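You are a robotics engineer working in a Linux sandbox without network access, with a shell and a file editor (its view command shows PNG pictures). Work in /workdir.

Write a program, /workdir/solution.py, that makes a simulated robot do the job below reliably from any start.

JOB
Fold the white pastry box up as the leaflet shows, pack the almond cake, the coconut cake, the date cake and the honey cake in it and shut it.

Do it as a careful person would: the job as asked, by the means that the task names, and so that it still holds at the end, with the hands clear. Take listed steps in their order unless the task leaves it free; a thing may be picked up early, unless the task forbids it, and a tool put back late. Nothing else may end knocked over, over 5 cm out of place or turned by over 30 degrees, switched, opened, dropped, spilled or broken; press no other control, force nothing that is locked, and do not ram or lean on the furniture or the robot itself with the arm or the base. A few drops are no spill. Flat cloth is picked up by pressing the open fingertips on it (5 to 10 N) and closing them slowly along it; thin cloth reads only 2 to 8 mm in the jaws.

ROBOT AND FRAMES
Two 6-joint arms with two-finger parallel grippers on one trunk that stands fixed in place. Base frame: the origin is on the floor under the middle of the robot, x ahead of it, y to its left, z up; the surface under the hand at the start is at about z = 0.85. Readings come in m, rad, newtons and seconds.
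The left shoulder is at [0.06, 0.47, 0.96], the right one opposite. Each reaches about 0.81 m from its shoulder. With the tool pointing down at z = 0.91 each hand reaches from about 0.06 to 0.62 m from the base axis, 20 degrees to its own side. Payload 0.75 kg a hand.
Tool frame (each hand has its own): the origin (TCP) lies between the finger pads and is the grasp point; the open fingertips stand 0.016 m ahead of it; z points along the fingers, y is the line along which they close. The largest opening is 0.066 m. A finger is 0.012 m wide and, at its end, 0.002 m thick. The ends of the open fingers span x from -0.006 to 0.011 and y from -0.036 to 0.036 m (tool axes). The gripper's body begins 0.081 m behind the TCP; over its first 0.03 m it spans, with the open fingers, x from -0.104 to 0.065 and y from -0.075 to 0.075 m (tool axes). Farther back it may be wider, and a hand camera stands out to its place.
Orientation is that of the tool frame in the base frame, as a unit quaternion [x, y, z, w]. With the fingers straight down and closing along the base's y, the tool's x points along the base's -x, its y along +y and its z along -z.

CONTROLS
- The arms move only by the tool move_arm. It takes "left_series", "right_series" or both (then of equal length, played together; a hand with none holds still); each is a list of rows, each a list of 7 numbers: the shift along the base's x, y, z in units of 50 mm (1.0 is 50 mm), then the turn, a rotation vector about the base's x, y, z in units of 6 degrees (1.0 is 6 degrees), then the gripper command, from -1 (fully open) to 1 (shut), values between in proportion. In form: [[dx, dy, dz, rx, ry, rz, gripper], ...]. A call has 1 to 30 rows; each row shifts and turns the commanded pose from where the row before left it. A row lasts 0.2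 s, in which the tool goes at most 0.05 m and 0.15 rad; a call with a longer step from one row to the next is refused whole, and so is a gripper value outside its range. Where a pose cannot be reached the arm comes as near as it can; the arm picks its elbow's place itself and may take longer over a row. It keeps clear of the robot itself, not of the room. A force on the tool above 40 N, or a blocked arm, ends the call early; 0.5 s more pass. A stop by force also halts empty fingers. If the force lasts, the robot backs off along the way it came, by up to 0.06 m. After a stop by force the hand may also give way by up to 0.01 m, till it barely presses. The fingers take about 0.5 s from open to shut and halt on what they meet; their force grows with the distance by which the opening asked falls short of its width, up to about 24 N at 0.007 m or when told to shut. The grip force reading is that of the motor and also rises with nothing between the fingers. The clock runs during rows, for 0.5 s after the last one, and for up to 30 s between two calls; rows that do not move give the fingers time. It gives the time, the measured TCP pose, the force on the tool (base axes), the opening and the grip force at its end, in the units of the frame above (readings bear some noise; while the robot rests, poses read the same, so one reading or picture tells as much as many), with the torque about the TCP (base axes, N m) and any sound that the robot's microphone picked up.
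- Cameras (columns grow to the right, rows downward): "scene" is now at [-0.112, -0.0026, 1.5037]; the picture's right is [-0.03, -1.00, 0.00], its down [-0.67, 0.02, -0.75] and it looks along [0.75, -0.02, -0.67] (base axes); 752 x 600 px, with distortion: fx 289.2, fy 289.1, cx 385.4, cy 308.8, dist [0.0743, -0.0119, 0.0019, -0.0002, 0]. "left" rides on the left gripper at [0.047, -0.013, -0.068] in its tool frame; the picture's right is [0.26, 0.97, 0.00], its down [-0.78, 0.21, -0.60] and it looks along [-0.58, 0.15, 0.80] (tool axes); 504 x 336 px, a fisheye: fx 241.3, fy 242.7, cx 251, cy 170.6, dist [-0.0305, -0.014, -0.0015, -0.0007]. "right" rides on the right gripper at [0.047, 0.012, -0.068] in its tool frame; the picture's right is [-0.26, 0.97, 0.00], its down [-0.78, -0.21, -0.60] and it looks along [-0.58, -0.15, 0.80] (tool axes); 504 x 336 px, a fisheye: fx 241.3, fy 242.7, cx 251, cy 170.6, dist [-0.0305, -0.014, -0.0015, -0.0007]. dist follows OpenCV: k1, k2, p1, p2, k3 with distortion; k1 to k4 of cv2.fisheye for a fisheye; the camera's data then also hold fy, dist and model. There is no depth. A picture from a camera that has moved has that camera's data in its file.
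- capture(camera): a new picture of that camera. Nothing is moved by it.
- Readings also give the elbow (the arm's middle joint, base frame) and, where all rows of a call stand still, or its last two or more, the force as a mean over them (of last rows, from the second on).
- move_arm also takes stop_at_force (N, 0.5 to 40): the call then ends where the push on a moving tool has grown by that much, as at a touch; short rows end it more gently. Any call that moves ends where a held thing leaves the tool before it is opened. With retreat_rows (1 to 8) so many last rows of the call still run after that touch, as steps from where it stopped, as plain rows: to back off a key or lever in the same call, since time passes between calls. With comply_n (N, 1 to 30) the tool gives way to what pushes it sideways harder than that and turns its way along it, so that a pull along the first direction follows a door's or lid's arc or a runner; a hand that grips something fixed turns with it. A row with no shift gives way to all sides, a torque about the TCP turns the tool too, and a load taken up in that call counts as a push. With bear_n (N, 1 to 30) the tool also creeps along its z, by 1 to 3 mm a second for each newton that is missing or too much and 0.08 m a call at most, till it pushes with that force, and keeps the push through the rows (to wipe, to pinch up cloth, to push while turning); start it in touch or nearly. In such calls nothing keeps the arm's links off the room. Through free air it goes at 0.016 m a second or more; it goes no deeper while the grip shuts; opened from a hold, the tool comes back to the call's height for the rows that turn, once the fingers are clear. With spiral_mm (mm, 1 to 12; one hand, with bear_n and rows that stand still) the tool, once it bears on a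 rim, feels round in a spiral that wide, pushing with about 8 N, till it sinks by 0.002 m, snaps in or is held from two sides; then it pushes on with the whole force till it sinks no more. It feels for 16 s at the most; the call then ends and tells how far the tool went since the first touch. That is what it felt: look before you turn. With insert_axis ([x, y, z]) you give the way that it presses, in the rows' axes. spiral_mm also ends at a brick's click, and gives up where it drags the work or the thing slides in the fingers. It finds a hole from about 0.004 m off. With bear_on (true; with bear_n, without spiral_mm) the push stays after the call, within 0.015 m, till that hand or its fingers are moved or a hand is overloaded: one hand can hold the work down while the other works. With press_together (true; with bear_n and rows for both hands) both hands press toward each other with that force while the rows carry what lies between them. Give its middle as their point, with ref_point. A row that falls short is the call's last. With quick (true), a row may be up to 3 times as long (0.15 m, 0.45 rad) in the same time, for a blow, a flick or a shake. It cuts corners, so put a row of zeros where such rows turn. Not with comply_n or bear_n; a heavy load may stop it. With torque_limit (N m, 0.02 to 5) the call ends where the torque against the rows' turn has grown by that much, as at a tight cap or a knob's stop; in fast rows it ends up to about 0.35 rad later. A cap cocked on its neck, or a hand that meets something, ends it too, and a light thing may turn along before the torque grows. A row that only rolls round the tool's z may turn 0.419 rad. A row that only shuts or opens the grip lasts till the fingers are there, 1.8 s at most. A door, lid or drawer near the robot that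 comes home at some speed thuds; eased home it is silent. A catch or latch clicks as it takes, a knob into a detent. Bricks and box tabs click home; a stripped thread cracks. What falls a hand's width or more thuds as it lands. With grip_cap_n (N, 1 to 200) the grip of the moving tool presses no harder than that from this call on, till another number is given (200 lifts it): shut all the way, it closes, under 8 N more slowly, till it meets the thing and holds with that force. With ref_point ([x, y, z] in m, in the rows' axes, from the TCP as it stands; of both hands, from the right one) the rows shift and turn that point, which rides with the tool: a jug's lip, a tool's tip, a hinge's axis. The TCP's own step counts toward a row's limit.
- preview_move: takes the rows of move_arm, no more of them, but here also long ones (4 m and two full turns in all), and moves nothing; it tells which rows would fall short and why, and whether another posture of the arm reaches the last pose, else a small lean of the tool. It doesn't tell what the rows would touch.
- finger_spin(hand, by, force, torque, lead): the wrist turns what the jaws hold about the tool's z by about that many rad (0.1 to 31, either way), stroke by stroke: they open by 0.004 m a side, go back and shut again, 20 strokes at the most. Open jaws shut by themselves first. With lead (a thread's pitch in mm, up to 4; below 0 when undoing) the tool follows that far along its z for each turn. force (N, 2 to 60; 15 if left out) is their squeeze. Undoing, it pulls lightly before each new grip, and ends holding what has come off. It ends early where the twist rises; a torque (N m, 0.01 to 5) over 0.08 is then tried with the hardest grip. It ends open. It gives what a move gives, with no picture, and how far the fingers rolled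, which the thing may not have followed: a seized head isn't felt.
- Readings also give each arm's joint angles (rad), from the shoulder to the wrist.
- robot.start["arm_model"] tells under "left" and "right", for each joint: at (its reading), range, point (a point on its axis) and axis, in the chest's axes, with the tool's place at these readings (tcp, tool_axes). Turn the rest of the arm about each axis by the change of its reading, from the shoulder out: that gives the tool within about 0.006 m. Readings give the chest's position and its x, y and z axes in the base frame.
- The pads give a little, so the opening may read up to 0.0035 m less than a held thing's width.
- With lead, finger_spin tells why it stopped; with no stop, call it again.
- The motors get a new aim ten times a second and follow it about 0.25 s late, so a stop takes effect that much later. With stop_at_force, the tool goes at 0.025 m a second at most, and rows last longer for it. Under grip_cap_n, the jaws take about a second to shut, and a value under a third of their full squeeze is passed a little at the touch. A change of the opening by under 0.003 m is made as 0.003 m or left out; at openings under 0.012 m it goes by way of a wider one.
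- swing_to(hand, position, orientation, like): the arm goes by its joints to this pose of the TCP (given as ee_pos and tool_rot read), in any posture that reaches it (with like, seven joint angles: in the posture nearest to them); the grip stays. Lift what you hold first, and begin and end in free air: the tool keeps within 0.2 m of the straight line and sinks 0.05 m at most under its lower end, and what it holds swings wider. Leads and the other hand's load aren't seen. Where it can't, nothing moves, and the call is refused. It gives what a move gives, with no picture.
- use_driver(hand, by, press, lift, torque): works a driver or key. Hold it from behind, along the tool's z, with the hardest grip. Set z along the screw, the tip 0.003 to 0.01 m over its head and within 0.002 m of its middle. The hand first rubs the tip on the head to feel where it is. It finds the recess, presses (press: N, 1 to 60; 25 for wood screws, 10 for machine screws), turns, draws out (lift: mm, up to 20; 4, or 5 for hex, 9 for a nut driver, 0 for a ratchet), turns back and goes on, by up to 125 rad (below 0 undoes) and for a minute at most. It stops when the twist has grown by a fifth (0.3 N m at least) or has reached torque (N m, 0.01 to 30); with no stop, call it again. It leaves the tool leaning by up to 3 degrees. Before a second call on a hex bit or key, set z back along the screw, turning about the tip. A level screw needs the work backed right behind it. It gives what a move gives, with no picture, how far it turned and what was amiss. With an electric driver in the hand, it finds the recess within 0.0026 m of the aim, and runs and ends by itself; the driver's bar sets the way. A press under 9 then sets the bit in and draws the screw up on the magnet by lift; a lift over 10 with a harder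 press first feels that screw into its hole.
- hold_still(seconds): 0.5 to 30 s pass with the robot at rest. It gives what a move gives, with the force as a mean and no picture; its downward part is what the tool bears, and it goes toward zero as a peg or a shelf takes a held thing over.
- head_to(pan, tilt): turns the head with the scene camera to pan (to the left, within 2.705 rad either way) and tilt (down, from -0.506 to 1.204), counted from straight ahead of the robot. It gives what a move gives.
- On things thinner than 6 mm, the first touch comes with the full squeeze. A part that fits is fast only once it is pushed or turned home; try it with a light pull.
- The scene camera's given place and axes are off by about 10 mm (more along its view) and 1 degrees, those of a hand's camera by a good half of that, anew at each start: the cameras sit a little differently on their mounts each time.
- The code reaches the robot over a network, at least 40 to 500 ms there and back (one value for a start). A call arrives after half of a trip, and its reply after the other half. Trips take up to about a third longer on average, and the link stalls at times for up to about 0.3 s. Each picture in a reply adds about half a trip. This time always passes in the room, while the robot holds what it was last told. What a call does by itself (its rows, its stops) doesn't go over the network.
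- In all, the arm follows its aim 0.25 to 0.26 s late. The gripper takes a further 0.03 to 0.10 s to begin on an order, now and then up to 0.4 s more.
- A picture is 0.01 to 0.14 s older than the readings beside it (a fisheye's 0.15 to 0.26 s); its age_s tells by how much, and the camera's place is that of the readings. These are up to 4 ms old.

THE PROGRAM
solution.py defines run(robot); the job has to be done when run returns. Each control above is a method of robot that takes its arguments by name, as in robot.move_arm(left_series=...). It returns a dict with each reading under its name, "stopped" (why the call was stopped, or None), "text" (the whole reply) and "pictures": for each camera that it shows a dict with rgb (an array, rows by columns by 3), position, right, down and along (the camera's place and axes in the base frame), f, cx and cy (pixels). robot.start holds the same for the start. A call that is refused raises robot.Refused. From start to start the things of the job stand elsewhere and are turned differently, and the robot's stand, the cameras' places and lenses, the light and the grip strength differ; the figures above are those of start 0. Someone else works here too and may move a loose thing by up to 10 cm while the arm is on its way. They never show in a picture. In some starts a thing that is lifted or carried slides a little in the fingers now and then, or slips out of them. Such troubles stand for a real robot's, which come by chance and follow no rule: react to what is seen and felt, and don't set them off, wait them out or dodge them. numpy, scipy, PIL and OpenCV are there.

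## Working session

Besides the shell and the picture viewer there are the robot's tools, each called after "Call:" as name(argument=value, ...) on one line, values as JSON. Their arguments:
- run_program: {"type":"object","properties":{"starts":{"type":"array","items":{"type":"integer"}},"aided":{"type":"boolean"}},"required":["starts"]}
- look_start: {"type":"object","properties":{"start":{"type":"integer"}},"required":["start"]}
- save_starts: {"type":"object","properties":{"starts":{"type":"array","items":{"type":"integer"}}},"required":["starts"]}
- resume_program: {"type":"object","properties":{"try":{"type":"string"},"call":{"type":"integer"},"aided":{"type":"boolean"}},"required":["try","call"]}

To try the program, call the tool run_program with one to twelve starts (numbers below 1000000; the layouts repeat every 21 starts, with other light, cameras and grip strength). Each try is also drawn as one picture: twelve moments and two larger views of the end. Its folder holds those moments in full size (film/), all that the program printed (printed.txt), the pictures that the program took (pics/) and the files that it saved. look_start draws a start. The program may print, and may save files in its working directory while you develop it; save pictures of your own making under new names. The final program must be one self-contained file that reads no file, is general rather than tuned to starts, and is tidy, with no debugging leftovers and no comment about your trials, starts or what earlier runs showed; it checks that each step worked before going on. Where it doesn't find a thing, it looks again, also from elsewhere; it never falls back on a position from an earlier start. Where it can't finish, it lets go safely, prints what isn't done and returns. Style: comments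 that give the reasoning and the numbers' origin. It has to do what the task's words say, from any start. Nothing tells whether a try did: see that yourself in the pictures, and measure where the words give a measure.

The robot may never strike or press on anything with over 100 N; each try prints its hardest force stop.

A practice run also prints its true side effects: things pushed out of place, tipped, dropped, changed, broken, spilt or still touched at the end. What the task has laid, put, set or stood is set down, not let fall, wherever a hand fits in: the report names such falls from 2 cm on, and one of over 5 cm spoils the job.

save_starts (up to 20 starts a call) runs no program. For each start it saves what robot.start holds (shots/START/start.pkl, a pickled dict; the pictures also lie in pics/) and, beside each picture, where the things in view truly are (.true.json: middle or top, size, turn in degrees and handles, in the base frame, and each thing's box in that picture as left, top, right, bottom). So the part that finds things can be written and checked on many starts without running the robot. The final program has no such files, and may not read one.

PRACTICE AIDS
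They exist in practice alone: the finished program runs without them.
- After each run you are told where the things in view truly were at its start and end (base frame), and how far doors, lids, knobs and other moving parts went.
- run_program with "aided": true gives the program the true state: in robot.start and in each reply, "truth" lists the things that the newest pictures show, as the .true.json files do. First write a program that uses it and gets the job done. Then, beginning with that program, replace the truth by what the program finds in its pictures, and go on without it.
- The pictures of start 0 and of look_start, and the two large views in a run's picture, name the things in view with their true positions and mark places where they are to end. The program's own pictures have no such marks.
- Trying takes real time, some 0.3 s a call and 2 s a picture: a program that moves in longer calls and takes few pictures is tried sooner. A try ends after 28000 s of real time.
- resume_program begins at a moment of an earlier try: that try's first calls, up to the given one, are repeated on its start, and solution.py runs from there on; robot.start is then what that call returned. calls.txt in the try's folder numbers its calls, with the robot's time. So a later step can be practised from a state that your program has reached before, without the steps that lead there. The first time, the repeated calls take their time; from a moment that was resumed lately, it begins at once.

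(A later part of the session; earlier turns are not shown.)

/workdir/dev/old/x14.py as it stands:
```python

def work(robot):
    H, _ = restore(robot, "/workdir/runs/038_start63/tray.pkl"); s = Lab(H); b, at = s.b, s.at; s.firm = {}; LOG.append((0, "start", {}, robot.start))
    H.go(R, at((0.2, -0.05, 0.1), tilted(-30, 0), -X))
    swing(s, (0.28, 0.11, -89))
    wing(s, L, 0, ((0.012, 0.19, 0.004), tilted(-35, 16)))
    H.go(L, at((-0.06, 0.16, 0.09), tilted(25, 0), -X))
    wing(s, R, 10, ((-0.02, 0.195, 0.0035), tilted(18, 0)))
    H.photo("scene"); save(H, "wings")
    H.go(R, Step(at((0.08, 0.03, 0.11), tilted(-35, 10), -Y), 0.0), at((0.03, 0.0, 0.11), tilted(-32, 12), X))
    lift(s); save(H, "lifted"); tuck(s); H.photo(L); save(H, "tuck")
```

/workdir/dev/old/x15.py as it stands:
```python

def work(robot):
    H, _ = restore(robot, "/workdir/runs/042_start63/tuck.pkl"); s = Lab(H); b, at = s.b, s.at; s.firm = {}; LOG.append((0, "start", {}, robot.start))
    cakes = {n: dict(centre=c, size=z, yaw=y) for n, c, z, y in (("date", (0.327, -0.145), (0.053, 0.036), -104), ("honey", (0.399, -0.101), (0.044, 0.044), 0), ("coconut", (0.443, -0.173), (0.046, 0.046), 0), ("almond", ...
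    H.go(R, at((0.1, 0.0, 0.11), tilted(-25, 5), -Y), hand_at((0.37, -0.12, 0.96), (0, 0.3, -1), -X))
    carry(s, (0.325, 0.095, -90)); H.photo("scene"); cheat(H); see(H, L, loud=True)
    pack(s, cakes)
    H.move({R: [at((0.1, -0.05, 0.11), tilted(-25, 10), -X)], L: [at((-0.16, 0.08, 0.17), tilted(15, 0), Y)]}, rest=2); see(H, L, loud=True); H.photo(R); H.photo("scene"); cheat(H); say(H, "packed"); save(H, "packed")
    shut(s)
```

```bash
cd /workdir && wc -l dev/*.py dev/old/xl.py dev/old/x14.py dev/old/x15.py && cat dev/p7_tray.py
```

```text
    33 dev/cam.py
    23 dev/clear.py
   137 dev/dbg.py
    30 dev/errfit.py
    57 dev/fake.py
    11 dev/leaf.py
    21 dev/lib.py
   173 dev/p1_geom.py
   245 dev/p2_box.py
   172 dev/p3_belief.py
   208 dev/p4_motion.py
    84 dev/p5_find.py
   282 dev/p6_bench.py
   257 dev/p7_tray.py
    17 dev/pics.py
    21 dev/tips.py
     6 dev/w1.py
   114 dev/old/xl.py
    11 dev/old/x14.py
     9 dev/old/x15.py
  1911 total


# ---------------------------------------------------------------- the leaflet's steps 2 to 6
# A crease springs back by 13 degrees and about 0.4 of the rest, so each fold is overbent:
# to stand at 90 degrees, a wall has to be laid nearly flat on the floor for some seconds.

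FRONT_REACH = 0.0955    # from the front crease to the flat inner wall's edge
FLICKS = ((18, 6), (21, 10), (21, 2), (23, 14), (23, 6))    # force and finger's tilt, for each attempt


class Tray(Bench):
    """Folds the lower part of the box."""

    def view_side(self, h, *guesses):
        s = SIDE[h]
        self.hands.go(h, self.risen(h, 0.07), Step(self.at((s * 0.125, -0.1, 0.075), tilted(-s * 12, 0)), 0.04),
                      rest=2, free=True)
        self.look(h, *guesses)

    def hold_floor(self, h, v, force, brace=(0, 0, 0)):
        """Hold the floor a little on this hand's side of the middle, leaning clear of the wall."""
        if h not in self.hands.holding:
            self.hands.go(h, self.risen(h, 0.066))
            self.hold(h, (SIDE[h] * 0.023, v, 0.0035), tilted(26, 0) if h == L else tilted(-28, 12),
                      force, brace=brace)

    def raise_side(self, h):
        hands, s, side = self.hands, SIDE[h], h + " side"
        pad = self.pad((s * HALF_U, 0), s * X, -s)

        def state(wall, ears):
            return {side: wall, h + " front ear": ears, h + " back ear": ears}

        self.view_side(h)
        for force, tilt in FLICKS:
            self.hold_floor(OTHER[h], 0.0, 25, brace=5 * s * X)
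            angle = self.degrees(side)
            if angle < 25:
                hands.go(h, pad(WALL + 0.008, 0, tilt, lift=0.03))
                if angle < 5:    # a first lift leaves the rim in the air, so that the second cannot slip
                    hands.go(h, *self.flick(pad, WALL, force, tilt, 30), pad(WALL + 0.012, 25, 12))
                hands.go(h, *self.flick(pad, WALL, force, 10, 70), stride=0.05, swing=0.15)
            else:
                hands.go(h, pad(0.075, 45, 30), pad(0.07, angle - 22, 30), pad(0.034, angle - 22, 30),
                         *[pad(0.034, a, 30, over=4) for a in np.arange(angle, 75, 12)])
            hands.go(h, *[pad(0.0335, a, ramp(a, (70, 100), (25, 35)), 0.028, over=4.5) for a in (84, 100, 116, 132)],
                     *[pad(0.035, a, 35, 0.028, over=f) for a, f in ((150, 8), (168, 12), (173, 17), (173, 21))],
                     rest=14, stride=0.05, swing=0.15)
            hands.go(h, pad(0.035, 150, 35), pad(0.035, 125, 35), pad(0.04, 100, 35), pad(0.07, 80, 35))
            self.belief.doubt(0.003, 1.5, 1)
            # The ears lag behind as the wall goes down, and stay bent outward.
            self.view_side(h, state((88, 5), (-38, 10)), state((4, 5), (0, 3)), state((68, 10), (-12, 15)),
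                           state((30, 14), (0, 6)))
            if self.degrees(side) > 82:
                return
        raise Trouble(f"the {side} does not stand")

    def fold_ear(self, h, end):
        """One finger sweeps the ear round the wall's end; then the jaws press it flat on the wall."""
        hands, s, e, ear = self.hands, SIDE[h], 1 if end == "back" else -1, f"{h} {end} ear"
        lean, last_tilt = {L: (0, 12), R: (20, 15) if end == "back" else (8, 12)}[h]
        radius = 0.039 if end == "back" else 0.043    # the ears are 52 and 59 mm long

        def finger(point, gap, tilt, wall=None):
            ct, st = cos_sin(tilt)
            inward, z = -s * X * ct + Z * st, -s * X * st - Z * ct + np.tan(lean * DEG) * Y
            side = self.panels(**{h + " side": wall} if wall else {})[h + " side"]
            return Step(self.at(apply(side, point) - inward * gap / 2, z, s * inward), gap)

        def sweep(a, lift=0.0):
            (ca, sa), r = cos_sin(a), radius - ramp(a, (30, 90), (0, 0.003))
            point = s * (HALF_U + ramp(a, (30, 110), (0.018, 0.024)) + lift), e * (EAR_V + r * ca), r * sa
            return finger(point, ramp(a, (10, 65), (0, 0.055)), ramp(a, (30, 100), (30, last_tilt)))

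        for _ in range(3):
            first = min(-25, self.degrees(ear) - 24)
            shut = finger((s * (HALF_U + 0.024), e * (EAR_V - 0.03), 0.003), 0, last_tilt, 94)
            hands.go(h, sweep(first, 0.055), sweep(first), *map(sweep, np.arange(first + 20, 0, 20)),
                     *map(sweep, (12, 30, 48, 66, 84, 105, 130)), Step(blend(sweep(130).T, shut.T, 0.5), 0.03), shut, rest=2)
            both = hands.opening(h) > 0.004    # the wall alone reads 2 mm, with the ear 6 or more
            hands.go(h, Step(shut.T, 0.04), sweep(130), sweep(100, 0.01), sweep(80, 0.055))
            self.belief.doubt(0.002, 1, 3)
            if both:
                self.belief.assume_angles({ear: (90, 5)})
                return
            self.view_side(h, {ear: (10, 15)}, {ear: (-30, 12)}, {ear: (55, 15)}, {ear: (90, 6)})
        raise Trouble(f"the {ear} does not fold")

    def fold_ears(self, h):
        hands, s = self.hands, SIDE[h]
        self.hold_floor(OTHER[h], 0.035, 20)
        for end in ("front", "back")[::s]:
            self.fold_ear(h, end)
        # The pinch has bent the wall outward a little, and the front wall needs it upright.
        pad = self.pad((s * HALF_U, 0), s * X, -s)
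        self.view_side(h, {h + " side": (85, 5)})
        for angle in (92, 99, 106):
            if self.degrees(h + " side") > 86.5:
                return
            hands.go(h, pad(0.075, 62, 25, 0.0), pad(0.036, 55, 25, 0.0), pad(0.035, 80, 25, 0.0),
                     pad(0.035, angle, 25, 0.0, over=5), rest=2)
            hands.go(h, pad(0.036, 65, 25, 0.0), pad(0.075, 70, 25, 0.0))
            self.belief.doubt(0.002, 1, 1)
            self.view_side(h, {h + " side": (88, 4)})

    def crease_front(self):
        """Lift the flat front and break in the inner wall's crease. Left stiff, that crease stays
        straight when the wall is rolled in, and the tabs miss their slots."""
        hands, u, lean = self.hands, -0.03, 10
        pad = self.pad((u, -HALF_V), -Y, -1, lean)

        def fork(front, top, inner, gap=0.0, depth=0.009, down=0.0, lead=0):
            """The jaws across the inner wall from its free edge, the tips `depth` from its crease."""
            place = apply(self.panels(front=front, top=top, inner=inner)["inner"], (u, ROLL_V[1] - depth, 0))
            turned = self.panels(front=front, top=top, inner=inner + lead)["inner"][:3, :3]
            return Step(self.at(place, turned @ Y + np.tan(lean * DEG) * X, turned @ Z), gap, -down * Z)

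        # The finger has to stand on the table before the front's edge.
        self.place(self.edge + 0.21, self.y, 0.01)
        hands.go(R, self.risen(R, 0.066))
        self.hold(R, (0.024, 0.04, 0.0035), tilted(-28, 17), 21, meanwhile=[
            self.risen(L, 0.075), Step(self.at((-0.1, -0.13, 0.08), tilted(10, 10)), 0.04)])
        guesses = ()
        for force, tilt in FLICKS:
            hands.go(L, self.at((-0.03, -0.16, 0.06), tilted(10, 10), Y), rest=2, free=True)
            self.look(L, *guesses)
            hands.go(L, pad(FRONT_REACH + 0.008, 0, tilt, lift=0.03), *self.flick(pad, FRONT_REACH, 0.72 * force, tilt, 30),
                     pad(FRONT_REACH + 0.015, 33, 15), pad(FRONT_REACH + 0.012, 10, 30, 0.03))
            hands.go(L, pad(FRONT_REACH + 0.012, 0, 38, 0.03, 0.008), pad(FRONT_REACH + 0.008, 0, 38, 0.03, 0.003),
                     pad(FRONT_REACH - 0.008, 0, 38, 0.03, 0.003, out=-2),
                     *[pad(FRONT_REACH - ramp(a, (0, 25), (0.014, 0.022)), a, 38, 0.03, over=2.5) for a in (6, 15, 28, 40)])
            hands.go(L, pad(0.062, 45, 35, 0.03, over=3), fork(42, 7, 7, 0.015), fork(42, 7, 7), rest=2)
            if hands.opening(L) > 0.001:
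                break
            hands.go(L, fork(42, 7, 7, 0.04), fork(42, 7, 7, 0.04, 0.06))
            self.belief.doubt(0.003, 1.5, 0)
            guesses = ({"front": (3, 3), "top": (6, 7), "inner": (0, 4)},)
        else:
            raise Trouble("the front does not lift")
        peak, rest = 112, 58
        hands.move({L: [fork(ramp(t, (0, 0.7), (42, 3)), 7 + 5 * t, 7 + (peak - 7) * t, down=4.5 * min(1, 2 * t),
                             lead=6 * min(1, 3 * t)) for t in np.linspace(0.125, 1, 8)],
                    R: [self.risen(R, 0.065), self.at((0.13, 0, 0.09), tilted(-30, 0))]}, rest=1)
        hands.go(L, fork(5, 6, (peak + rest) / 2), fork(12, 0, rest), fork(12, 0, rest, 0.025), fork(12, 0, rest, 0.03, 0.065))
        self.belief.doubt(0.006, 2, 1)
        hands.go(L, Step(up(hands.aim(L), 0.03), 0.0), self.at((-0.13, -0.06, 0.11), tilted(15, 0), Y))

    def roll_front(self):
        """The right hand raises the front wall with one finger, and brings its top over and the inner
        wall down with the other. Gives its pose as it ends, pinching the doubled wall lightly."""
        hands, u, lean = self.hands, 0.035, -18
        pad = self.pad((u, -HALF_V), -Y, 1, lean)

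        def clamp(near, far, push, line):
            near, far = np.array([u, *near]), np.array([u, *far])
            line = unit(line if line is not None else far - near)
            T = self.at((near + far) / 2, np.cross(line, X) + np.tan(lean * DEG) * X, -line)
            return Step(T, np.linalg.norm(far - near), self.along(push))

        def rolled(both):
            """`both` is the sum of the angles at the top's two creases."""
            top = ramp(both, (55, 120, 152, 175), (8, 25, 27, 60))
            near = -HALF_V - 0.001 - ramp(both, (60, 75, 105, 125), (0, 0.001, 0.001, 0)), ramp(both, (60, 100), (0.032, 0.019))
            far = apply(self.panels(front=91, top=top, inner=both - top)["inner"],
                        (u, ROLL_V[1] - ramp(both, (50, 80), (0.04, 0.035)), -CARD / 2))[1:]
            return clamp(near, far, ramp(both, (60, 90, 110, 140, 170), (3.5, 1, 1, 4, 5)) * Y
                         - ramp(both, (65, 100, 135, 170), (0, 5, 6, 3)) * Z, None)

        hands.go(R, pad(0.085, 0, 38, OPEN, 0.03), pad(0.07, 0, 38, OPEN, 0.003), pad(0.056, 0, 38, OPEN, 0.002),
                 pad(0.047, 0, 38, OPEN, 0.002, out=-2),
                 *[pad(ramp(a, (0, 20, 60), (0.047, 0.042, 0.031)), a, ramp(a, (20, 75), (38, 56)), OPEN, over=4)
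                   for a in (10, 20, 32, 45, 60, 75, 90)], rest=1)
        hands.trim(R, (1, 1, 1))
        hands.go(R, *map(rolled, (55, 66, 77, 88, 99, 110)), rest=1)
        hands.trim(R, (1, 0, 1))
        hands.go(R, *map(rolled, (118, 126, 134, 142, 150, 158, 166)), rest=1)
        hands.untrim(R)
        # A hard pinch jams the tabs on the floor; at 12 N they can still slide into the slots.
        pinch = clamp((-0.0705, 0.0155), (-0.0705, 0.0155), -3 * Z, np.r_[0, cos_sin(-3)])
        hands.go(R, pinch, rest=6, grip_cap_n=12)
        return pinch.T

    def catch_tabs(self, pinch):
        """The left hand presses the wall's top down while the right one rocks the pinched wall."""
        hands = self.hands

        def top(height=0.0):
            return self.at((-0.058, -0.069, 0.05 + height), tilted(35, 0))

        hands.go(L, up(hands.aim(L), 0.03), self.shifted(top(0.03), (-0.015, 0.06, 0)), top(0.015), rest=2, free=True)
        self.belief.doubt(0.002, 1, 1)
        self.look(L, {"front": (91, 3), "top": (52, 10), "inner": (122, 10)})
        hands.go(L, top(0.007), top(), *[Step(top(), push=-force * Z) for force in (10, 20, 20, 30, 30)], rest=2)
        hands.holding[L] = Step(top(), 0.0, -39 * Z)
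        pinch = hands.tool(R)
        for rock in (0, -4, 4, -4):
            hands.go(R, Step(about(apply(pinch, TIP), self.along(X), rock * DEG) @ pinch, 0.0, -3 * Z), rest=3)
            if hands.clicks >= 2:
                break
        hands.go(R, Step(pinch, 0.035), pinch, self.shifted(pinch, (0.02, 0, 0.045)), grip_cap_n=200)
        hands.go(L, Step(top(), push=-20 * Z), Step(top(), push=-5 * Z), top(0.01), top(0.04))
        self.belief.doubt(0.006, 2, 1)

    def press_tabs(self, across):
        """Both hands press the wall's top, each above a tab, till the tabs click home."""
        hands = self.hands
        tops = {h: self.at((SIDE[h] * 0.05, across, 0.05), tilted(-SIDE[h] * 28, 0)) for h in HANDS}
        hands.move({h: [up(tops[h], 0.02), up(tops[h], 0.006), Step(tops[h], push=-10 * Z)] for h in HANDS}, rest=1)
        for force in (22, 32, 39, 44):
            if hands.move({h: [Step(tops[h], push=-force * Z)] for h in HANDS}, rest=3) or hands.clicks >= 2:
                break
        hands.move({h: [Step(tops[h], push=-8 * Z), tops[h], up(tops[h], 0.02)] for h in HANDS})
        self.belief.doubt(0.004, 2, 1)

    def view_front(self):
        """Look at the front wall with both hands. Tells whether it stands rolled in."""
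        self.hands.move({h: [self.risen(h, 0.075), Step(self.at((SIDE[h] * 0.08, -0.075, 0.085), tilted(-SIDE[h] * 28, 0)), 0.0)]
                         for h in HANDS}, rest=2, free=True)
        top = 90 if self.hands.clicks >= 2 else 72
        self.look(L, {"front": (90, 3), "top": (top, 8), "inner": (180 - top, 8)},
                  {"front": (52, 12), "top": (40, 12), "inner": (69, 15)})
        self.look(R)
        return self.degrees("front") > 80 and self.degrees("top") + self.degrees("inner") > 160

    def fold_front(self):
        hands = self.hands
        self.crease_front()
        guess = {"front": (10, 6), "top": (18, 10), "inner": (42, 10)}
        for _ in range(3):
            hands.move({L: [Step(self.at((-0.06, 0.02, 0.09), tilted(20, 0)), 0.0)],
                        R: [self.at((0.15, -0.1, 0.09), tilted(-30, 10)),
                            Step(self.at((0.08, -0.17, 0.08), tilted(-20, 10), -Y), OPEN)]}, rest=2, free=True)
            self.look(R, guess)
            self.hold(L, (-0.024, 0.035, 0.0035), tilted(26, -5), 24)
            hands.clicks, guess = 0, {}
            self.catch_tabs(self.roll_front())
            for across in (-0.0695, -0.071, -0.068, None):
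                if not self.view_front():
                    break
                if hands.clicks >= 2 or (hands.clicks and across is None):
                    return
                if across:
                    self.press_tabs(across)
        raise Trouble("the front wall's tabs do not click into their slots")

    def fold_tray(self):
        self.drag_blank(0.37, self.y)
        for h in HANDS:
            self.hands.go(OTHER[h], *self.aside(OTHER[h]))
            self.raise_side(h)
        for h in (R, L):
            self.fold_ears(h)
            if h == R:
                self.hands.move({L: [self.risen(L, 0.066), self.at((-0.11, 0.06, 0.09), tilted(25, 0))],
                                 R: [Step(self.at((0.1, 0.03, 0.09), tilted(-25, 0)), 0.0)]}, rest=2, free=True)
                self.look(L)
        self.fold_front()
```

```bash
cd /workdir && cat dev/p6_bench.py
```

```text
# ---------------------------------------------------------------- looking, holding and placing

L, R = HANDS
OTHER = {L: R, R: L}
SIDE = {L: -1, R: 1}    # the sign of u on each hand's side of the box
SQUARE = -90 * DEG      # the box's yaw with its lid away from the robot


def tilted(u, v):
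    """The direction of fingers that point down, and by so many degrees toward +u and +v."""
    return unit([np.tan(u * DEG), np.tan(v * DEG), -1])


def ramp(x, xs, ys):
    return float(np.interp(x, xs, ys))


def cos_sin(degrees):
    return np.cos(degrees * DEG), np.sin(degrees * DEG)


def up(T, height):
    return pose(p=height * Z) @ T


def lying(x, y, yaw=SQUARE):
    return pose(turn(yaw * Z), (x, y, TABLE))


class Bench:
    """The two hands at the table: where things are, and how they are held and shifted."""

    def __init__(self, robot):
        self.hands = Hands(robot)
        self.belief = self.hands.belief

    def at(self, tip, z, y=-X):
        """A hand's pose from box axes. Closing along -u, its camera looks toward the lid."""
        return self.belief.box() @ hand_at(tip, z, y)

    def along(self, vector):
        return self.belief.box()[:3, :3] @ np.array(vector, float)

    def shifted(self, T, vector):
        return pose(p=self.along(vector)) @ T

    def degrees(self, flap):
        return self.belief.angle(flap) / DEG

    def panels(self, **degrees):
        angles = self.belief.angles()
        for flap, value in degrees.items():
            angles[FLAPS.index(flap)] = value * DEG
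        return panel_poses(angles)

    def risen(self, h, height):
        """The hand's pose straight above where it is, with the fingertips at least this high."""
        T = self.hands.aim(h)
        return up(T, max(0.0, TABLE + height - apply(T, TIP)[2]))

    def aside(self, h, gap=0.0):
        """The way to a place beside the box, out of the other hand's way."""
        return [self.risen(h, 0.075), Step(self.at((SIDE[h] * 0.15, -0.03, 0.09), tilted(-SIDE[h] * 22, 0)), gap)]

    # -------- looking

    def find(self, spread, photo=None):
        """Search the head camera's picture for the box, within so many degrees of its last yaw."""
        belief, photo = self.belief, photo or self.hands.photo("scene")
        x, y, yaw = belief.x[belief.BOX]
        yaws = yaw + np.arange(-spread, spread, 4) * DEG
        _, *found = find_box(photo, belief.camera("scene", photo.pic), belief.angles(), np.array([x, y]), yaws)
        # The head camera's own error goes into what it finds, so the doubt is left wide.
        belief.assume(belief.BOX, found, [0.02, 0.02, 4 * DEG])
        return belief.see("scene", photo) >= SEEN

    def look(self, h, *guesses):
        """Measure the box from where the hand is. Someone may have moved it: then search for it."""
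        belief, photo = self.belief, self.hands.photo(h)
        guesses = guesses or ({},)
        if h not in belief.mount:
            belief.mount[h] = fit_mount(photo, belief.given_mount[h], self.hands.opening(h), belief.rng)
        for attempt in range(3):
            if belief.see(h, photo, guesses) >= SEEN:
                return
            if attempt == 0:
                belief.doubt(0.012, 5, 4)
            elif attempt == 1:
                belief.assume_angles(guesses[0])
                self.find(50)
        raise Trouble("the box is not to be seen where it should be")

    def survey(self):
        """Find the blank, the table's edge and the salver, and choose the place to work at."""
        hands, belief = self.hands, self.belief
        photo = Photo(hands.robot.start["pictures"]["scene"])
        belief.x[belief.BOX] = 0.4, 0.1, 0.0
        for y in (0.25, 0.33):
            if self.find(180, photo):
                break
            # The hands hide it: draw them apart and toward the robot.
            hands.move({h: [lying(0, 0) @ hand_at((SIDE[h] * y, 0.22, 0.17), -Z, -X)] for h in HANDS}, rest=2, free=True)
            photo = hands.photo("scene")
        else:
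            raise Trouble("the flat box is not to be seen")
        x, y, _ = belief.x[belief.BOX]
        over = lying(x - 0.04, y)
        hands.move({L: [over @ hand_at((-0.01, 0, 0.11), -Z, -X)],
                    R: [over @ hand_at((max(0.22, y), -0.03, 0.12), tilted(-25, 0), -X)]}, rest=2, free=True)
        for h in HANDS:
            self.look(h)
        camera = belief.camera("scene", photo.pic)
        _, edge, slope = find_table_edge(photo, camera)
        _, self.salver = find_salver(photo, camera)
        self.salver_home = self.see_salver()
        # Both hands reach well between y = 0.03 and 0.1; the leaflet stands 0.5 m left of the salver.
        self.y = np.clip(self.salver[1] + 0.27, 0.03, 0.1)
        self.edge = edge + slope * self.y

    # -------- the salver

    def over_salver(self, height, back=0.0):
        return lying(*self.salver) @ hand_at((0, -back, height), tilted(-12, 8), -X)

    def see_salver(self):
        """Measure the salver with the right hand's camera, or else search with the head's."""
        hands = self.hands
        for attempt in range(3):
            hands.go(R, self.risen(R, 0.06), Step(self.over_salver(0.075, 0.03), 0.0), rest=2, free=True)
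            for name in (R, "scene"):
                photo = hands.photo(name)
                score, place = find_salver(photo, self.belief.camera(name, photo.pic))
                if score > 0.3:    # a whole rim scores 0.5 to 0.9, other things 0.2
                    near, self.salver = np.linalg.norm(place - self.salver) < 0.05, place
                    if name == R and near:
                        return place
                    break
        raise Trouble("the salver is not to be seen")

    def slide_salver(self, goal):
        """Slide the salver with one fingertip on its bare middle."""
        hands = self.hands
        for _ in range(4):
            way = goal - self.salver
            if np.linalg.norm(way) < 0.015:
                return
            T = self.over_salver(0.004)
            end = pose(p=np.r_[way + 0.012 * unit(way), 0]) @ T    # the soft arm trails by that
            hands.go(R, up(T, 0.035), up(T, 0.008), Step(T, push=-11 * Z), Step(T, push=-11 * Z))
            hands.go(R, Step(end, push=-11 * Z), stride=0.018, rest=1)
            here = pose(p=hands.stray(R) * (1, 1, 0)) @ end
            hands.go(R, Step(here, push=-6 * Z), here, up(here, 0.04))
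            self.salver = apply(here, TIP)[:2]
            self.see_salver()
        raise Trouble("the salver does not slide")

    def make_room(self):
        """Slide the salver the least way that clears the flat blank and the hand at the right wing."""
        def room(places):
            wing = np.array([self.lid_x() + 0.207, self.y - 0.21])
            return np.minimum(self.y - 0.243 - places[..., 1], np.linalg.norm(places - wing, axis=-1) - 0.11)

        if room(self.salver) < 0:
            places = np.mgrid[self.edge + 0.13:0.56:0.005, -0.35:0:0.005].reshape(2, -1).T
            places = places[room(places) > 0.018]
            self.slide_salver(places[np.linalg.norm(places - self.salver, axis=1).argmin()])

    def lid_x(self):
        """With the box's floor here, the lid is within reach and the floor's middle on the table."""
        return max(0.28, self.edge + 0.045)

    # -------- holding and shifting the box

    def hold(self, h, tip, z, force, y=-X, brace=(0, 0, 0), meanwhile=None):
        """Pin the box to the table with shut fingers, till that hand is given another goal."""
        hands, T = self.hands, self.at(tip, z, y)
        way = [Step(up(T, 0.062), 0.0), up(T, 0.014), up(T, 0.002), Step(T, push=-force / 2 * Z), Step(T, push=-force * Z)]
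        hands.move({h: way, **({OTHER[h]: meanwhile} if meanwhile else {})})
        # The joints' friction takes a part of the lead: make up for what the reading lacks.
        force += np.clip(1.3 * (force - hands.force(h)[2]), -5, 12)
        hands.holding[h] = Step(T, 0.0, self.along(brace) - force * Z)

    def drag_blank(self, x, y):
        """Bring the flat blank here, square, under pressing fingertips: two hands turn it."""
        hands, belief = self.hands, self.belief
        for _ in range(10):
            *now, yaw = belief.x[belief.BOX]
            spin = wrap(SQUARE - yaw)
            goal = np.array([x, y])
            while min(np.linalg.norm(apply(lying(*goal, a), MARK_PLACE)[:, :2] - self.salver, axis=1).min()
                      for a in yaw + np.linspace(0, spin, 12)) < SALVER_R + 0.008:
                goal[1] += 0.005    # keep off the salver in all of the turn that is still to come
            way = goal - now
            if np.linalg.norm(way) < 0.018 and abs(spin) < 6 * DEG:
                return
            # The blank follows by about two thirds, as the soft arms trail and the pads creep.
            way = 1.45 * way / max(1, np.linalg.norm(way) / 0.12)
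            both = abs(spin) >= 6 * DEG and now[1] < 0.175
            spin = np.clip(1.4 * spin + 4 * DEG * np.sign(spin), -50 * DEG, 50 * DEG) * both
            spots = {h: SIDE[h] * 0.105 for h in HANDS} if both else {L: -0.02}

            def press(h, t, height, force=0):
                spot = apply(lying(*(now + t * way), SQUARE + (t - 0.5) * spin), (spots[h], 0, CARD + height))
                return Step(lying(*spot[:2]) @ hand_at((0, 0, CARD + height), tilted(-SIDE[h] * 18, 8), -X), 0.0, -force * Z)

            goals = {h: [press(h, 0, 0.03)] for h in spots}
            if not both:
                goals[R] = [self.risen(R, 0.07), lying(0.33, min(now[1] + way[1], now[1], 0.15) - 0.24)
                            @ hand_at((0, 0, 0.09), tilted(-22, 0), -X)]
            hands.move(goals, free=True)
            hands.move({h: [press(h, 0, 0.007), press(h, 0, 0, 10), press(h, 0, 0, 10),
                            *[press(h, t, 0, 10) for t in np.linspace(1 / 8, 1, 8)], press(h, 1, 0, 10),
                            press(h, 0.85, 0, 2), press(h, 0.85, 0.03), press(h, 0.7, 0.085)] for h in spots}, rest=2)
            belief.x[belief.BOX] += np.r_[way, spin] / 1.45
            belief.doubt(0.004 + 0.12 * np.linalg.norm(way), 2 + 0.15 * abs(spin) / DEG, 0)
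            self.look(L)
        raise Trouble("the flat box does not slide to the place for work")

    def wall_grip(self, lean=8):
        return self.at((-HALF_U, -0.015, 0.026), tilted(0, lean))

    def take_wall(self, lean=8):
        """Pinch the left side wall with the left hand."""
        hands = self.hands
        for _ in range(3):
            hands.move({L: [self.risen(L, 0.075), Step(up(self.wall_grip(lean), 0.055), 0.035)], R: self.aside(R)},
                       rest=2, free=True)
            self.look(L)
            hands.go(L, self.wall_grip(lean), Step(self.wall_grip(lean), 0.0), rest=2)
            if 0.001 < hands.opening(L) < 0.005:
                return
            hands.go(L, Step(hands.aim(L), 0.035), hands.aim(L))
            self.belief.doubt(0.01, 4, 3)
        raise Trouble("the box's side is not to be gripped")

    def carry_wall(self, x, y, lean=8):
        """With the wall in the left hand, slide the box here."""
        start = self.wall_grip(lean)
        self.belief.x[self.belief.BOX] = x, y, SQUARE
        self.hands.go(L, up(start, 0.003), up(self.wall_grip(lean), 0.003), self.wall_grip(lean), stride=0.03)
        self.belief.doubt(0.004, 2, 2)

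    def place(self, x, y, within=0.012):
        """Bring the box with its sides up here, square."""
        for _ in range(4):
            *now, yaw = self.belief.x[self.belief.BOX]
            if np.linalg.norm(np.subtract(now, (x, y))) < within and abs(wrap(yaw - SQUARE)) < 5 * DEG:
                return
            self.take_wall()
            self.carry_wall(x, y)
            self.hands.go(L, Step(self.wall_grip(), 0.035), self.wall_grip(), up(self.wall_grip(), 0.06), rest=2)
            self.look(L)
        raise Trouble("the box does not come to the place for work")

    def pad(self, crease, outward, sign, lean=0):
        """Poses for one finger's pad against a flap that hinges at `crease` and lies toward `outward`.

        The pad is `radius` from the crease, on the outside of the flap at `angle`; the fingers point
        `tilt` toward the box and `lean` along the crease. `sign` picks the finger."""
        crease = np.array([*crease, CARD / 2])

        def pad(radius, angle, tilt, gap=0.04, lift=0.0, out=0.0, over=0.0, down=0.0):
            """`out` and `over` push along the flap and across it, `down` on the table (N)."""
            (ca, sa), (ct, st), (cl, sl) = cos_sin(angle), cos_sin(tilt), cos_sin(lean)
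            radial, across, low = outward * ca + Z * sa, Z * ca - outward * sa, outward * ct - Z * st
            tip = crease + radius * radial - ramp(angle, (0, 60), (0.001, 0.002)) * across + (lift + 0.0048 * abs(sl)) * Z
            z = (-outward * st - Z * ct) * cl + np.cross(Z, outward) * sl
            return Step(self.at(tip - low * gap / 2, z, sign * low), gap, self.along(out * radial + over * across - down * Z))
        return pad

    def flick(self, pad, radius, force, tilt, top):
        """The steps that lift a flat flap: no finger gets under card that lies on the table, but a
        pad pressed against its cut edge takes it up by friction."""
        steps = [pad(radius + 0.008, 0, tilt, lift=0.006), pad(radius + 0.007, 0, tilt, down=6),
                 pad(radius + 0.007, 0, tilt, down=9), pad(radius + 0.002, 0, tilt, out=-4, down=8),
                 pad(radius, 0, tilt, out=-0.7 * force, down=7), pad(radius, 0, tilt, out=-force, down=5),
                 pad(radius, 0, tilt, out=-force)]
        return steps + [pad(radius - ramp(a, (15, 70), (0, 0.012)), a, ramp(a, (0, 30, 100), (tilt, 12, 35)),
                            out=-ramp(a, (30, 70), (force, 0)), over=ramp(a, (0, 14), (0, 0.25 * force)))
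                        for a in (5, 12, 20, 30, 40, 50, 60, 70) if a <= top]
```

```bash
cd /workdir && cat dev/p4_motion.py dev/p5_find.py dev/w1.py
```

```text
# ---------------------------------------------------------------- moving the hands

OPEN = 0.066 * JAW
REACH = 0.58    # shoulder to wrist. The arm is straight at 0.606; near that it cannot feel force.


class Trouble(Exception):
    """A step cannot be done or did not work."""


def hand_at(tip, z, y):
    """The tool pose with the fingertips' middle at `tip`, fingers along z, closing along about y."""
    z = unit(z)
    x = unit(np.cross(y, z))
    R = np.array([x, np.cross(z, x), z]).T
    return pose(R, np.asarray(tip, float) - R @ TIP)


def difference(A, B):
    """The shift and turn that lead from pose B to pose A."""
    return np.r_[A[:3, 3] - B[:3, 3], rotvec(A[:3, :3] @ B[:3, :3].T)]


class Step:
    """A true pose of the tool, the jaws' opening, and the force to press with there."""

    def __init__(self, T, gap=None, push=(0, 0, 0)):
        self.T, self.gap, self.push = T, gap, np.array(push, float)


class Arm:
    """Turns true poses into rows, with a lead that makes up for sag and friction."""

    def __init__(self, h, belief):
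        self.h, self.belief, self.chain = h, belief, belief.chain[h]
        self.gap, self.way, self.bias = OPEN, np.zeros(6), np.zeros(3)
        self.rebase(0.002)
        q = belief.q[h]
        self.sent = self.chain.forward(q + self.chain.sag(q))[0]

    def rebase(self, doubt):
        """After a stop the robot commands about the pose that it measures."""
        self.sent = self.chain.forward(self.belief.q[self.h])[0]
        self.doubt, self.last = doubt, None

    def leaned(self, T):
        """The pose, leant about the line between the fingertips as far as the arm's reach asks."""
        rest, points, _ = self.chain.zero
        wrist = apply(inverse(rest), points[4])
        if np.linalg.norm(apply(T, wrist) - points[1]) <= REACH + 1e-4:
            return T
        for angle in np.arange(1, 50) * DEG:
            for side in (1, -1):
                # It rolls on the fingertips' corner, which lies 4.8 mm from their middle.
                L = T @ about(TIP - side * 0.0048 * X, Y, side * angle)
                if np.linalg.norm(apply(L, wrist) - points[1]) <= REACH:
                    return L
        raise Trouble(f"the {self.h} hand does not reach {np.round(T[:3, 3], 2)}")

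    def line(self, goals, stride, swing):
        """Steps on straight lines through the goals, one for each row."""
        steps, last = [], self.last or Step(self.belief.tool(self.h), self.gap)
        for goal in goals:
            goal = goal if isinstance(goal, Step) else Step(goal)
            goal = Step(self.leaned(goal.T), last.gap if goal.gap is None else goal.gap, goal.push)
            d = difference(goal.T, last.T)
            n = max(1, int(np.ceil(max(np.linalg.norm(d[:3]) / stride, np.linalg.norm(d[3:]) / swing) - 1e-6)))
            steps += [Step(blend(last.T, goal.T, t), goal.gap, last.push + t * (goal.push - last.push))
                      for t in np.arange(1, n + 1) / n]
            last = goal
        return steps

    def joints(self, steps):
        """True joint angles along the steps, followed on from the present posture."""
        q, out = self.belief.q[self.h] + self.belief.error(self.h), []
        for step in steps:
            q, left = self.chain.solve(step.T, q)
            if left > 0.002:
                raise Trouble(f"the {self.h} hand does not reach {np.round(step.T[:3, 3], 2)}")
            out.append(q)
        return out

    def rows(self, steps, joints):
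        """The rows for the steps, and the step that each row belongs to."""
        rows, owners, error = [], [], self.belief.error(self.h)
        reached = self.belief.q[self.h] if self.last is None else self.wanted
        for k, (step, q) in enumerate(zip(steps, joints)):
            q = q - error
            q = q + self.chain.forward(q)[1][:3].T @ step.push / STIFFNESS
            self.way = np.clip(self.way + (q - reached) / (0.1 * DEG), -1, 1)
            reached = q
            goal = pose(p=self.bias) @ self.chain.forward(q + self.chain.sag(q) + FRICTION * self.way)[0]
            d = difference(goal, self.sent)
            n = int(max(np.linalg.norm(d[:3]) / 0.049, np.linalg.norm(d[3:]) / 0.147)) + 1
            rows += [np.r_[d[:3] / 0.05 / n, d[3:] / (6 * DEG) / n, max(-1, 1 - 2 * step.gap / OPEN)].tolist()] * n
            owners += [k] * n
            self.sent = goal
        self.last, self.wanted, self.gap = steps[-1], reached, steps[-1].gap
        return rows, owners

    def learn(self):
        """In free air, what the hand misses by beyond its scatter of 1 mm is an error in `sent`."""
        miss = difference(self.chain.forward(self.belief.q[self.h])[0], self.chain.forward(self.wanted)[0])
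        variance = self.doubt**2 + 0.0004**2
        gain = variance / (variance + 0.001**2)
        self.sent = pose(turn(gain * miss[3:]) @ self.sent[:3, :3], self.sent[:3, 3] + gain * miss[:3])
        self.doubt = np.sqrt((1 - gain) * variance)


class Hands:
    """Moves the hands to true poses (as the belief has them) and takes the pictures."""

    def __init__(self, robot):
        self.robot = robot
        self.belief = Belief(robot.start)
        self.note(robot.start)
        self.settled, self.clicks, self.holding = True, 0, {}
        self.arm = {h: Arm(h, self.belief) for h in HANDS}

    def note(self, reply):
        self.reply = reply
        for h in HANDS:
            self.belief.read(h, read_pose(reply, h), np.array(reply[h + "_joint angles"])[[0, 1, 3, 4, 5, 6]])
        return reply

    def tool(self, h):
        return self.belief.tool(h)

    def tip(self, h):
        return apply(self.tool(h), TIP)

    def aim(self, h):
        return self.tool(h) if self.arm[h].last is None else self.arm[h].last.T

    def stray(self, h):
        """How far the fingertips are from where they were last aimed."""
        return self.tip(h) - apply(self.aim(h), TIP)

    def force(self, h):
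        return np.array(self.reply.get(h + "_mean force", self.reply[h + "_ft_force"]))

    def opening(self, h):
        return self.reply[h + "_opening"] * JAW

    def trim(self, h, axes=(1, 1, 0)):
        """Under load the hand strays from its aim: lead the next rows by most of that."""
        self.arm[h].bias = self.arm[h].bias - 0.8 * np.array(axes) * self.stray(h)

    def untrim(self, h):
        self.arm[h].bias = np.zeros(3)

    def photo(self, name):
        if not self.settled:    # a picture is up to 0.26 s old, and the arm follows 0.25 s late
            self.note(self.robot.hold_still(seconds=0.5))
            self.settled = True
        pic = self.robot.capture(camera=name)["pictures"][name]
        if name in HANDS:    # the hand may have crept since its last reading
            self.belief.read(name, given_pose(pic) @ inverse(self.belief.given_mount[name]), self.belief.q[name])
        return Photo(pic)

    def move(self, goals, stride=0.038, swing=0.12, rest=0, free=False, carrying=False, **options):
        """Go through the goals ({hand: poses or steps}); `free` says that the hands end in free air.
        Gives the reason of a stop, or None."""
        for h in goals:
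            self.holding.pop(h, None)
        steps = {h: self.arm[h].line(goals[h], stride, swing) for h in goals}
        for _ in range(3):
            for h, hold in self.holding.items():
                if self.arm[h].last is None or not np.allclose(self.arm[h].last.push, hold.push):
                    steps[h] = self.arm[h].line([hold], stride, swing)
            stopped, steps = self.play(steps, rest, options)
            holders = [h for h in self.holding if stopped and h + " hand" in stopped]
            for h in holders:
                self.holding[h].push *= 0.8
            # Card that bends away between the jaws is taken for a dropped thing. That, and a
            # holding hand's overload, are no reason to leave the working hand halfway.
            if not (holders or stopped and "left the tool" in stopped and not carrying):
                break
        self.settled = rest >= 2 and not stopped
        for h in goals:
            if free and not stopped:
                self.arm[h].learn()
        return stopped

    def play(self, steps, rest, options):
        """Send the steps. Gives the reason of a stop and the steps that it left undone."""
        joints = {h: self.arm[h].joints(steps[h]) for h in steps}
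        series, owners = {}, {}
        for h in steps:
            series[h], owners[h] = self.arm[h].rows(steps[h], joints[h])
        n = max(map(len, series.values())) + rest
        for h in series:
            series[h] += [[0.0] * 6 + series[h][-1][6:]] * (n - len(series[h]))
        for i in range(0, n, 30):
            reply = self.note(self.robot.move_arm(**{h + "_series": series[h][i:i + 30] for h in series}, **options))
            self.clicks += str(reply.get("heard")).count("click")
            if reply["stopped"]:
                row = re.search(r"row (\d+)", reply["stopped"])
                row = i + int(row[1]) - 1 if row else i
                for h in HANDS:
                    self.arm[h].rebase(0.01)
                return reply["stopped"], {h: steps[h][owners[h][min(row, len(owners[h]) - 1)]:] for h in steps}
        return None, {}

    def go(self, h, *goals, **options):
        return self.move({h: goals}, **options)


# ---------------------------------------------------------------- finding things anywhere on the table

SALVER_R, SALVER_H = 0.093, 0.006


def on_plane(eye, points, height):
    """Where the rays from the eye through the points meet a level plane."""
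    return (eye + (points - eye) * ((height - eye[2]) / (points[:, 2] - eye[2]))[:, None])[:, :2]


def circle(radius, n):
    around = np.linspace(0, 2 * np.pi, n, endpoint=False)
    outward = np.c_[np.cos(around), np.sin(around)]
    return radius * outward, outward


class Plan:
    """The edges in a picture, laid onto a level plane, so that outlines can be slid over them.

    An edge's direction is kept as a doubled angle: the salver shines, so it and the white
    things may be lighter or darker than what lies next to them."""

    def __init__(self, photo, camera, height, middle=(0.45, 0.03), half=(0.42, 0.62), cell=0.004):
        self.cell = cell
        self.xs, self.ys = (np.arange(m - h, m + h, cell) for m, h in zip(middle, half))
        self.rgb, clear = (plan_view(photo.pic, camera, pose(p=height * Z), self.xs, self.ys, image)
                           for image in (cv2.GaussianBlur(photo.pic["rgb"], (0, 0), 0.7), 1 - photo.blind))
        self.light = cv2.GaussianBlur(np.log(self.rgb.astype(np.float32) + 20), (0, 0), 0.8)
        dy, dx = np.gradient(self.light, axis=(0, 1))
        doubled = np.dstack([(dx * dx - dy * dy).mean(2), 2 * (dx * dy).mean(2)])
        # Faint edges count nearly as much as strong ones: white card lies on a pale table.
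        self.clear = clear > 0.9
        self.edges = doubled / (np.linalg.norm(doubled, axis=2, keepdims=True) + 0.025**2) * self.clear[..., None]

    def slide(self, points, normals):
        """For each place, how well an outline around it lies on edges (1 at best)."""
        cells = np.rint(points / self.cell).astype(int)
        low, high = np.minimum(cells.min(0), 0), np.maximum(cells.max(0), 0)
        shape = np.zeros((*(high - low + 1)[::-1], 2), np.float32)
        nx, ny = normals.T
        np.add.at(shape, tuple((cells - low).T[::-1]), np.c_[nx * nx - ny * ny, 2 * nx * ny] / len(points))
        padded = np.pad(self.edges, ((-low[1], high[1]), (-low[0], high[0]), (0, 0)))
        return cv2.GaussianBlur(cv2.matchTemplate(padded, shape, cv2.TM_CCORR), (0, 0), 0.7)

    def best(self, score):
        j, i = np.unravel_index(score.argmax(), score.shape)
        return score[j, i], self.xs[i], self.ys[j]


def find_box(photo, camera, angles, near, yaws):
    """Score, x, y and yaw of the box with these flap angles. `near` only sets the perspective."""
    plan, eye, found = Plan(photo, camera, TABLE + CARD), camera[:3, 3], []
    poses, cut = panel_poses(angles), MARK_KIND == CUT
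    T = np.array([poses[name] for name in NAMES])[MARK_PANEL[cut]]
    points = np.einsum("nij,nj->ni", T[:, :3, :3], MARK_PLACE[cut]) + T[:, :3, 3]
    further = points + 0.002 * np.einsum("nij,nj->ni", T[:, :3, :3], np.cross(Z, MARK_OUT[cut]))
    for yaw in yaws:
        B = pose(turn(yaw * Z), (*near, TABLE))
        seen = ~hidden(poses, apply(inverse(B), eye), points, MARK_PANEL[cut])
        a, b = (on_plane(eye, apply(B, p[seen]), TABLE + CARD) for p in (points, further))
        found.append((*plan.best(plan.slide(a - near, unit(b - a)[:, ::-1] * (1, -1))), yaw))
    return max(found)


def find_salver(photo, camera):
    plan = Plan(Photo(photo.pic, 0.25), camera, TABLE + SALVER_H, cell=0.003)
    score, x, y = plan.best(plan.slide(*circle(SALVER_R, 150)))
    return score, np.array([x, y])


def find_table_edge(photo, camera):
    """Score, x at y = 0 and slope of the table's near edge, where its top turns to its darker face."""
    plan = Plan(photo, camera, TABLE, (0.25, 0.1), (0.12, 0.35), 0.002)
    rise = np.clip(10 * np.gradient(plan.light.mean(2), axis=1), 0, 1)
    rows, found = np.arange(len(plan.ys))[:, None], []
    for slope in np.arange(-0.14, 0.14, 0.005):
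        columns = np.arange(len(plan.xs)) + (slope * plan.ys / plan.cell)[:, None]
        score = map_coordinates(rise, np.broadcast_arrays(rows, columns), order=1).mean(0)
        found.append((score.max(), slope, score))
    most, slope, score = max(found, key=lambda f: f[0])
    top = np.flatnonzero((score > 0.6 * most) & (score >= np.roll(score, 1)) & (score >= np.roll(score, -1)))[-1]
    return score[top], plan.xs[top], slope

stage(Tray, "make_room", "drag_blank", "raise_side", "fold_ears", "crease_front", "roll_front")
def work(robot):
    job = Tray(robot); job.survey(); note("salver", vec(job.salver * 1000), "edge", round(job.edge * 1000), "y", round(job.y * 1000))
    job.make_room(); job.fold_tray(); save(job, "tray")
    job.hands.photo("scene")
```

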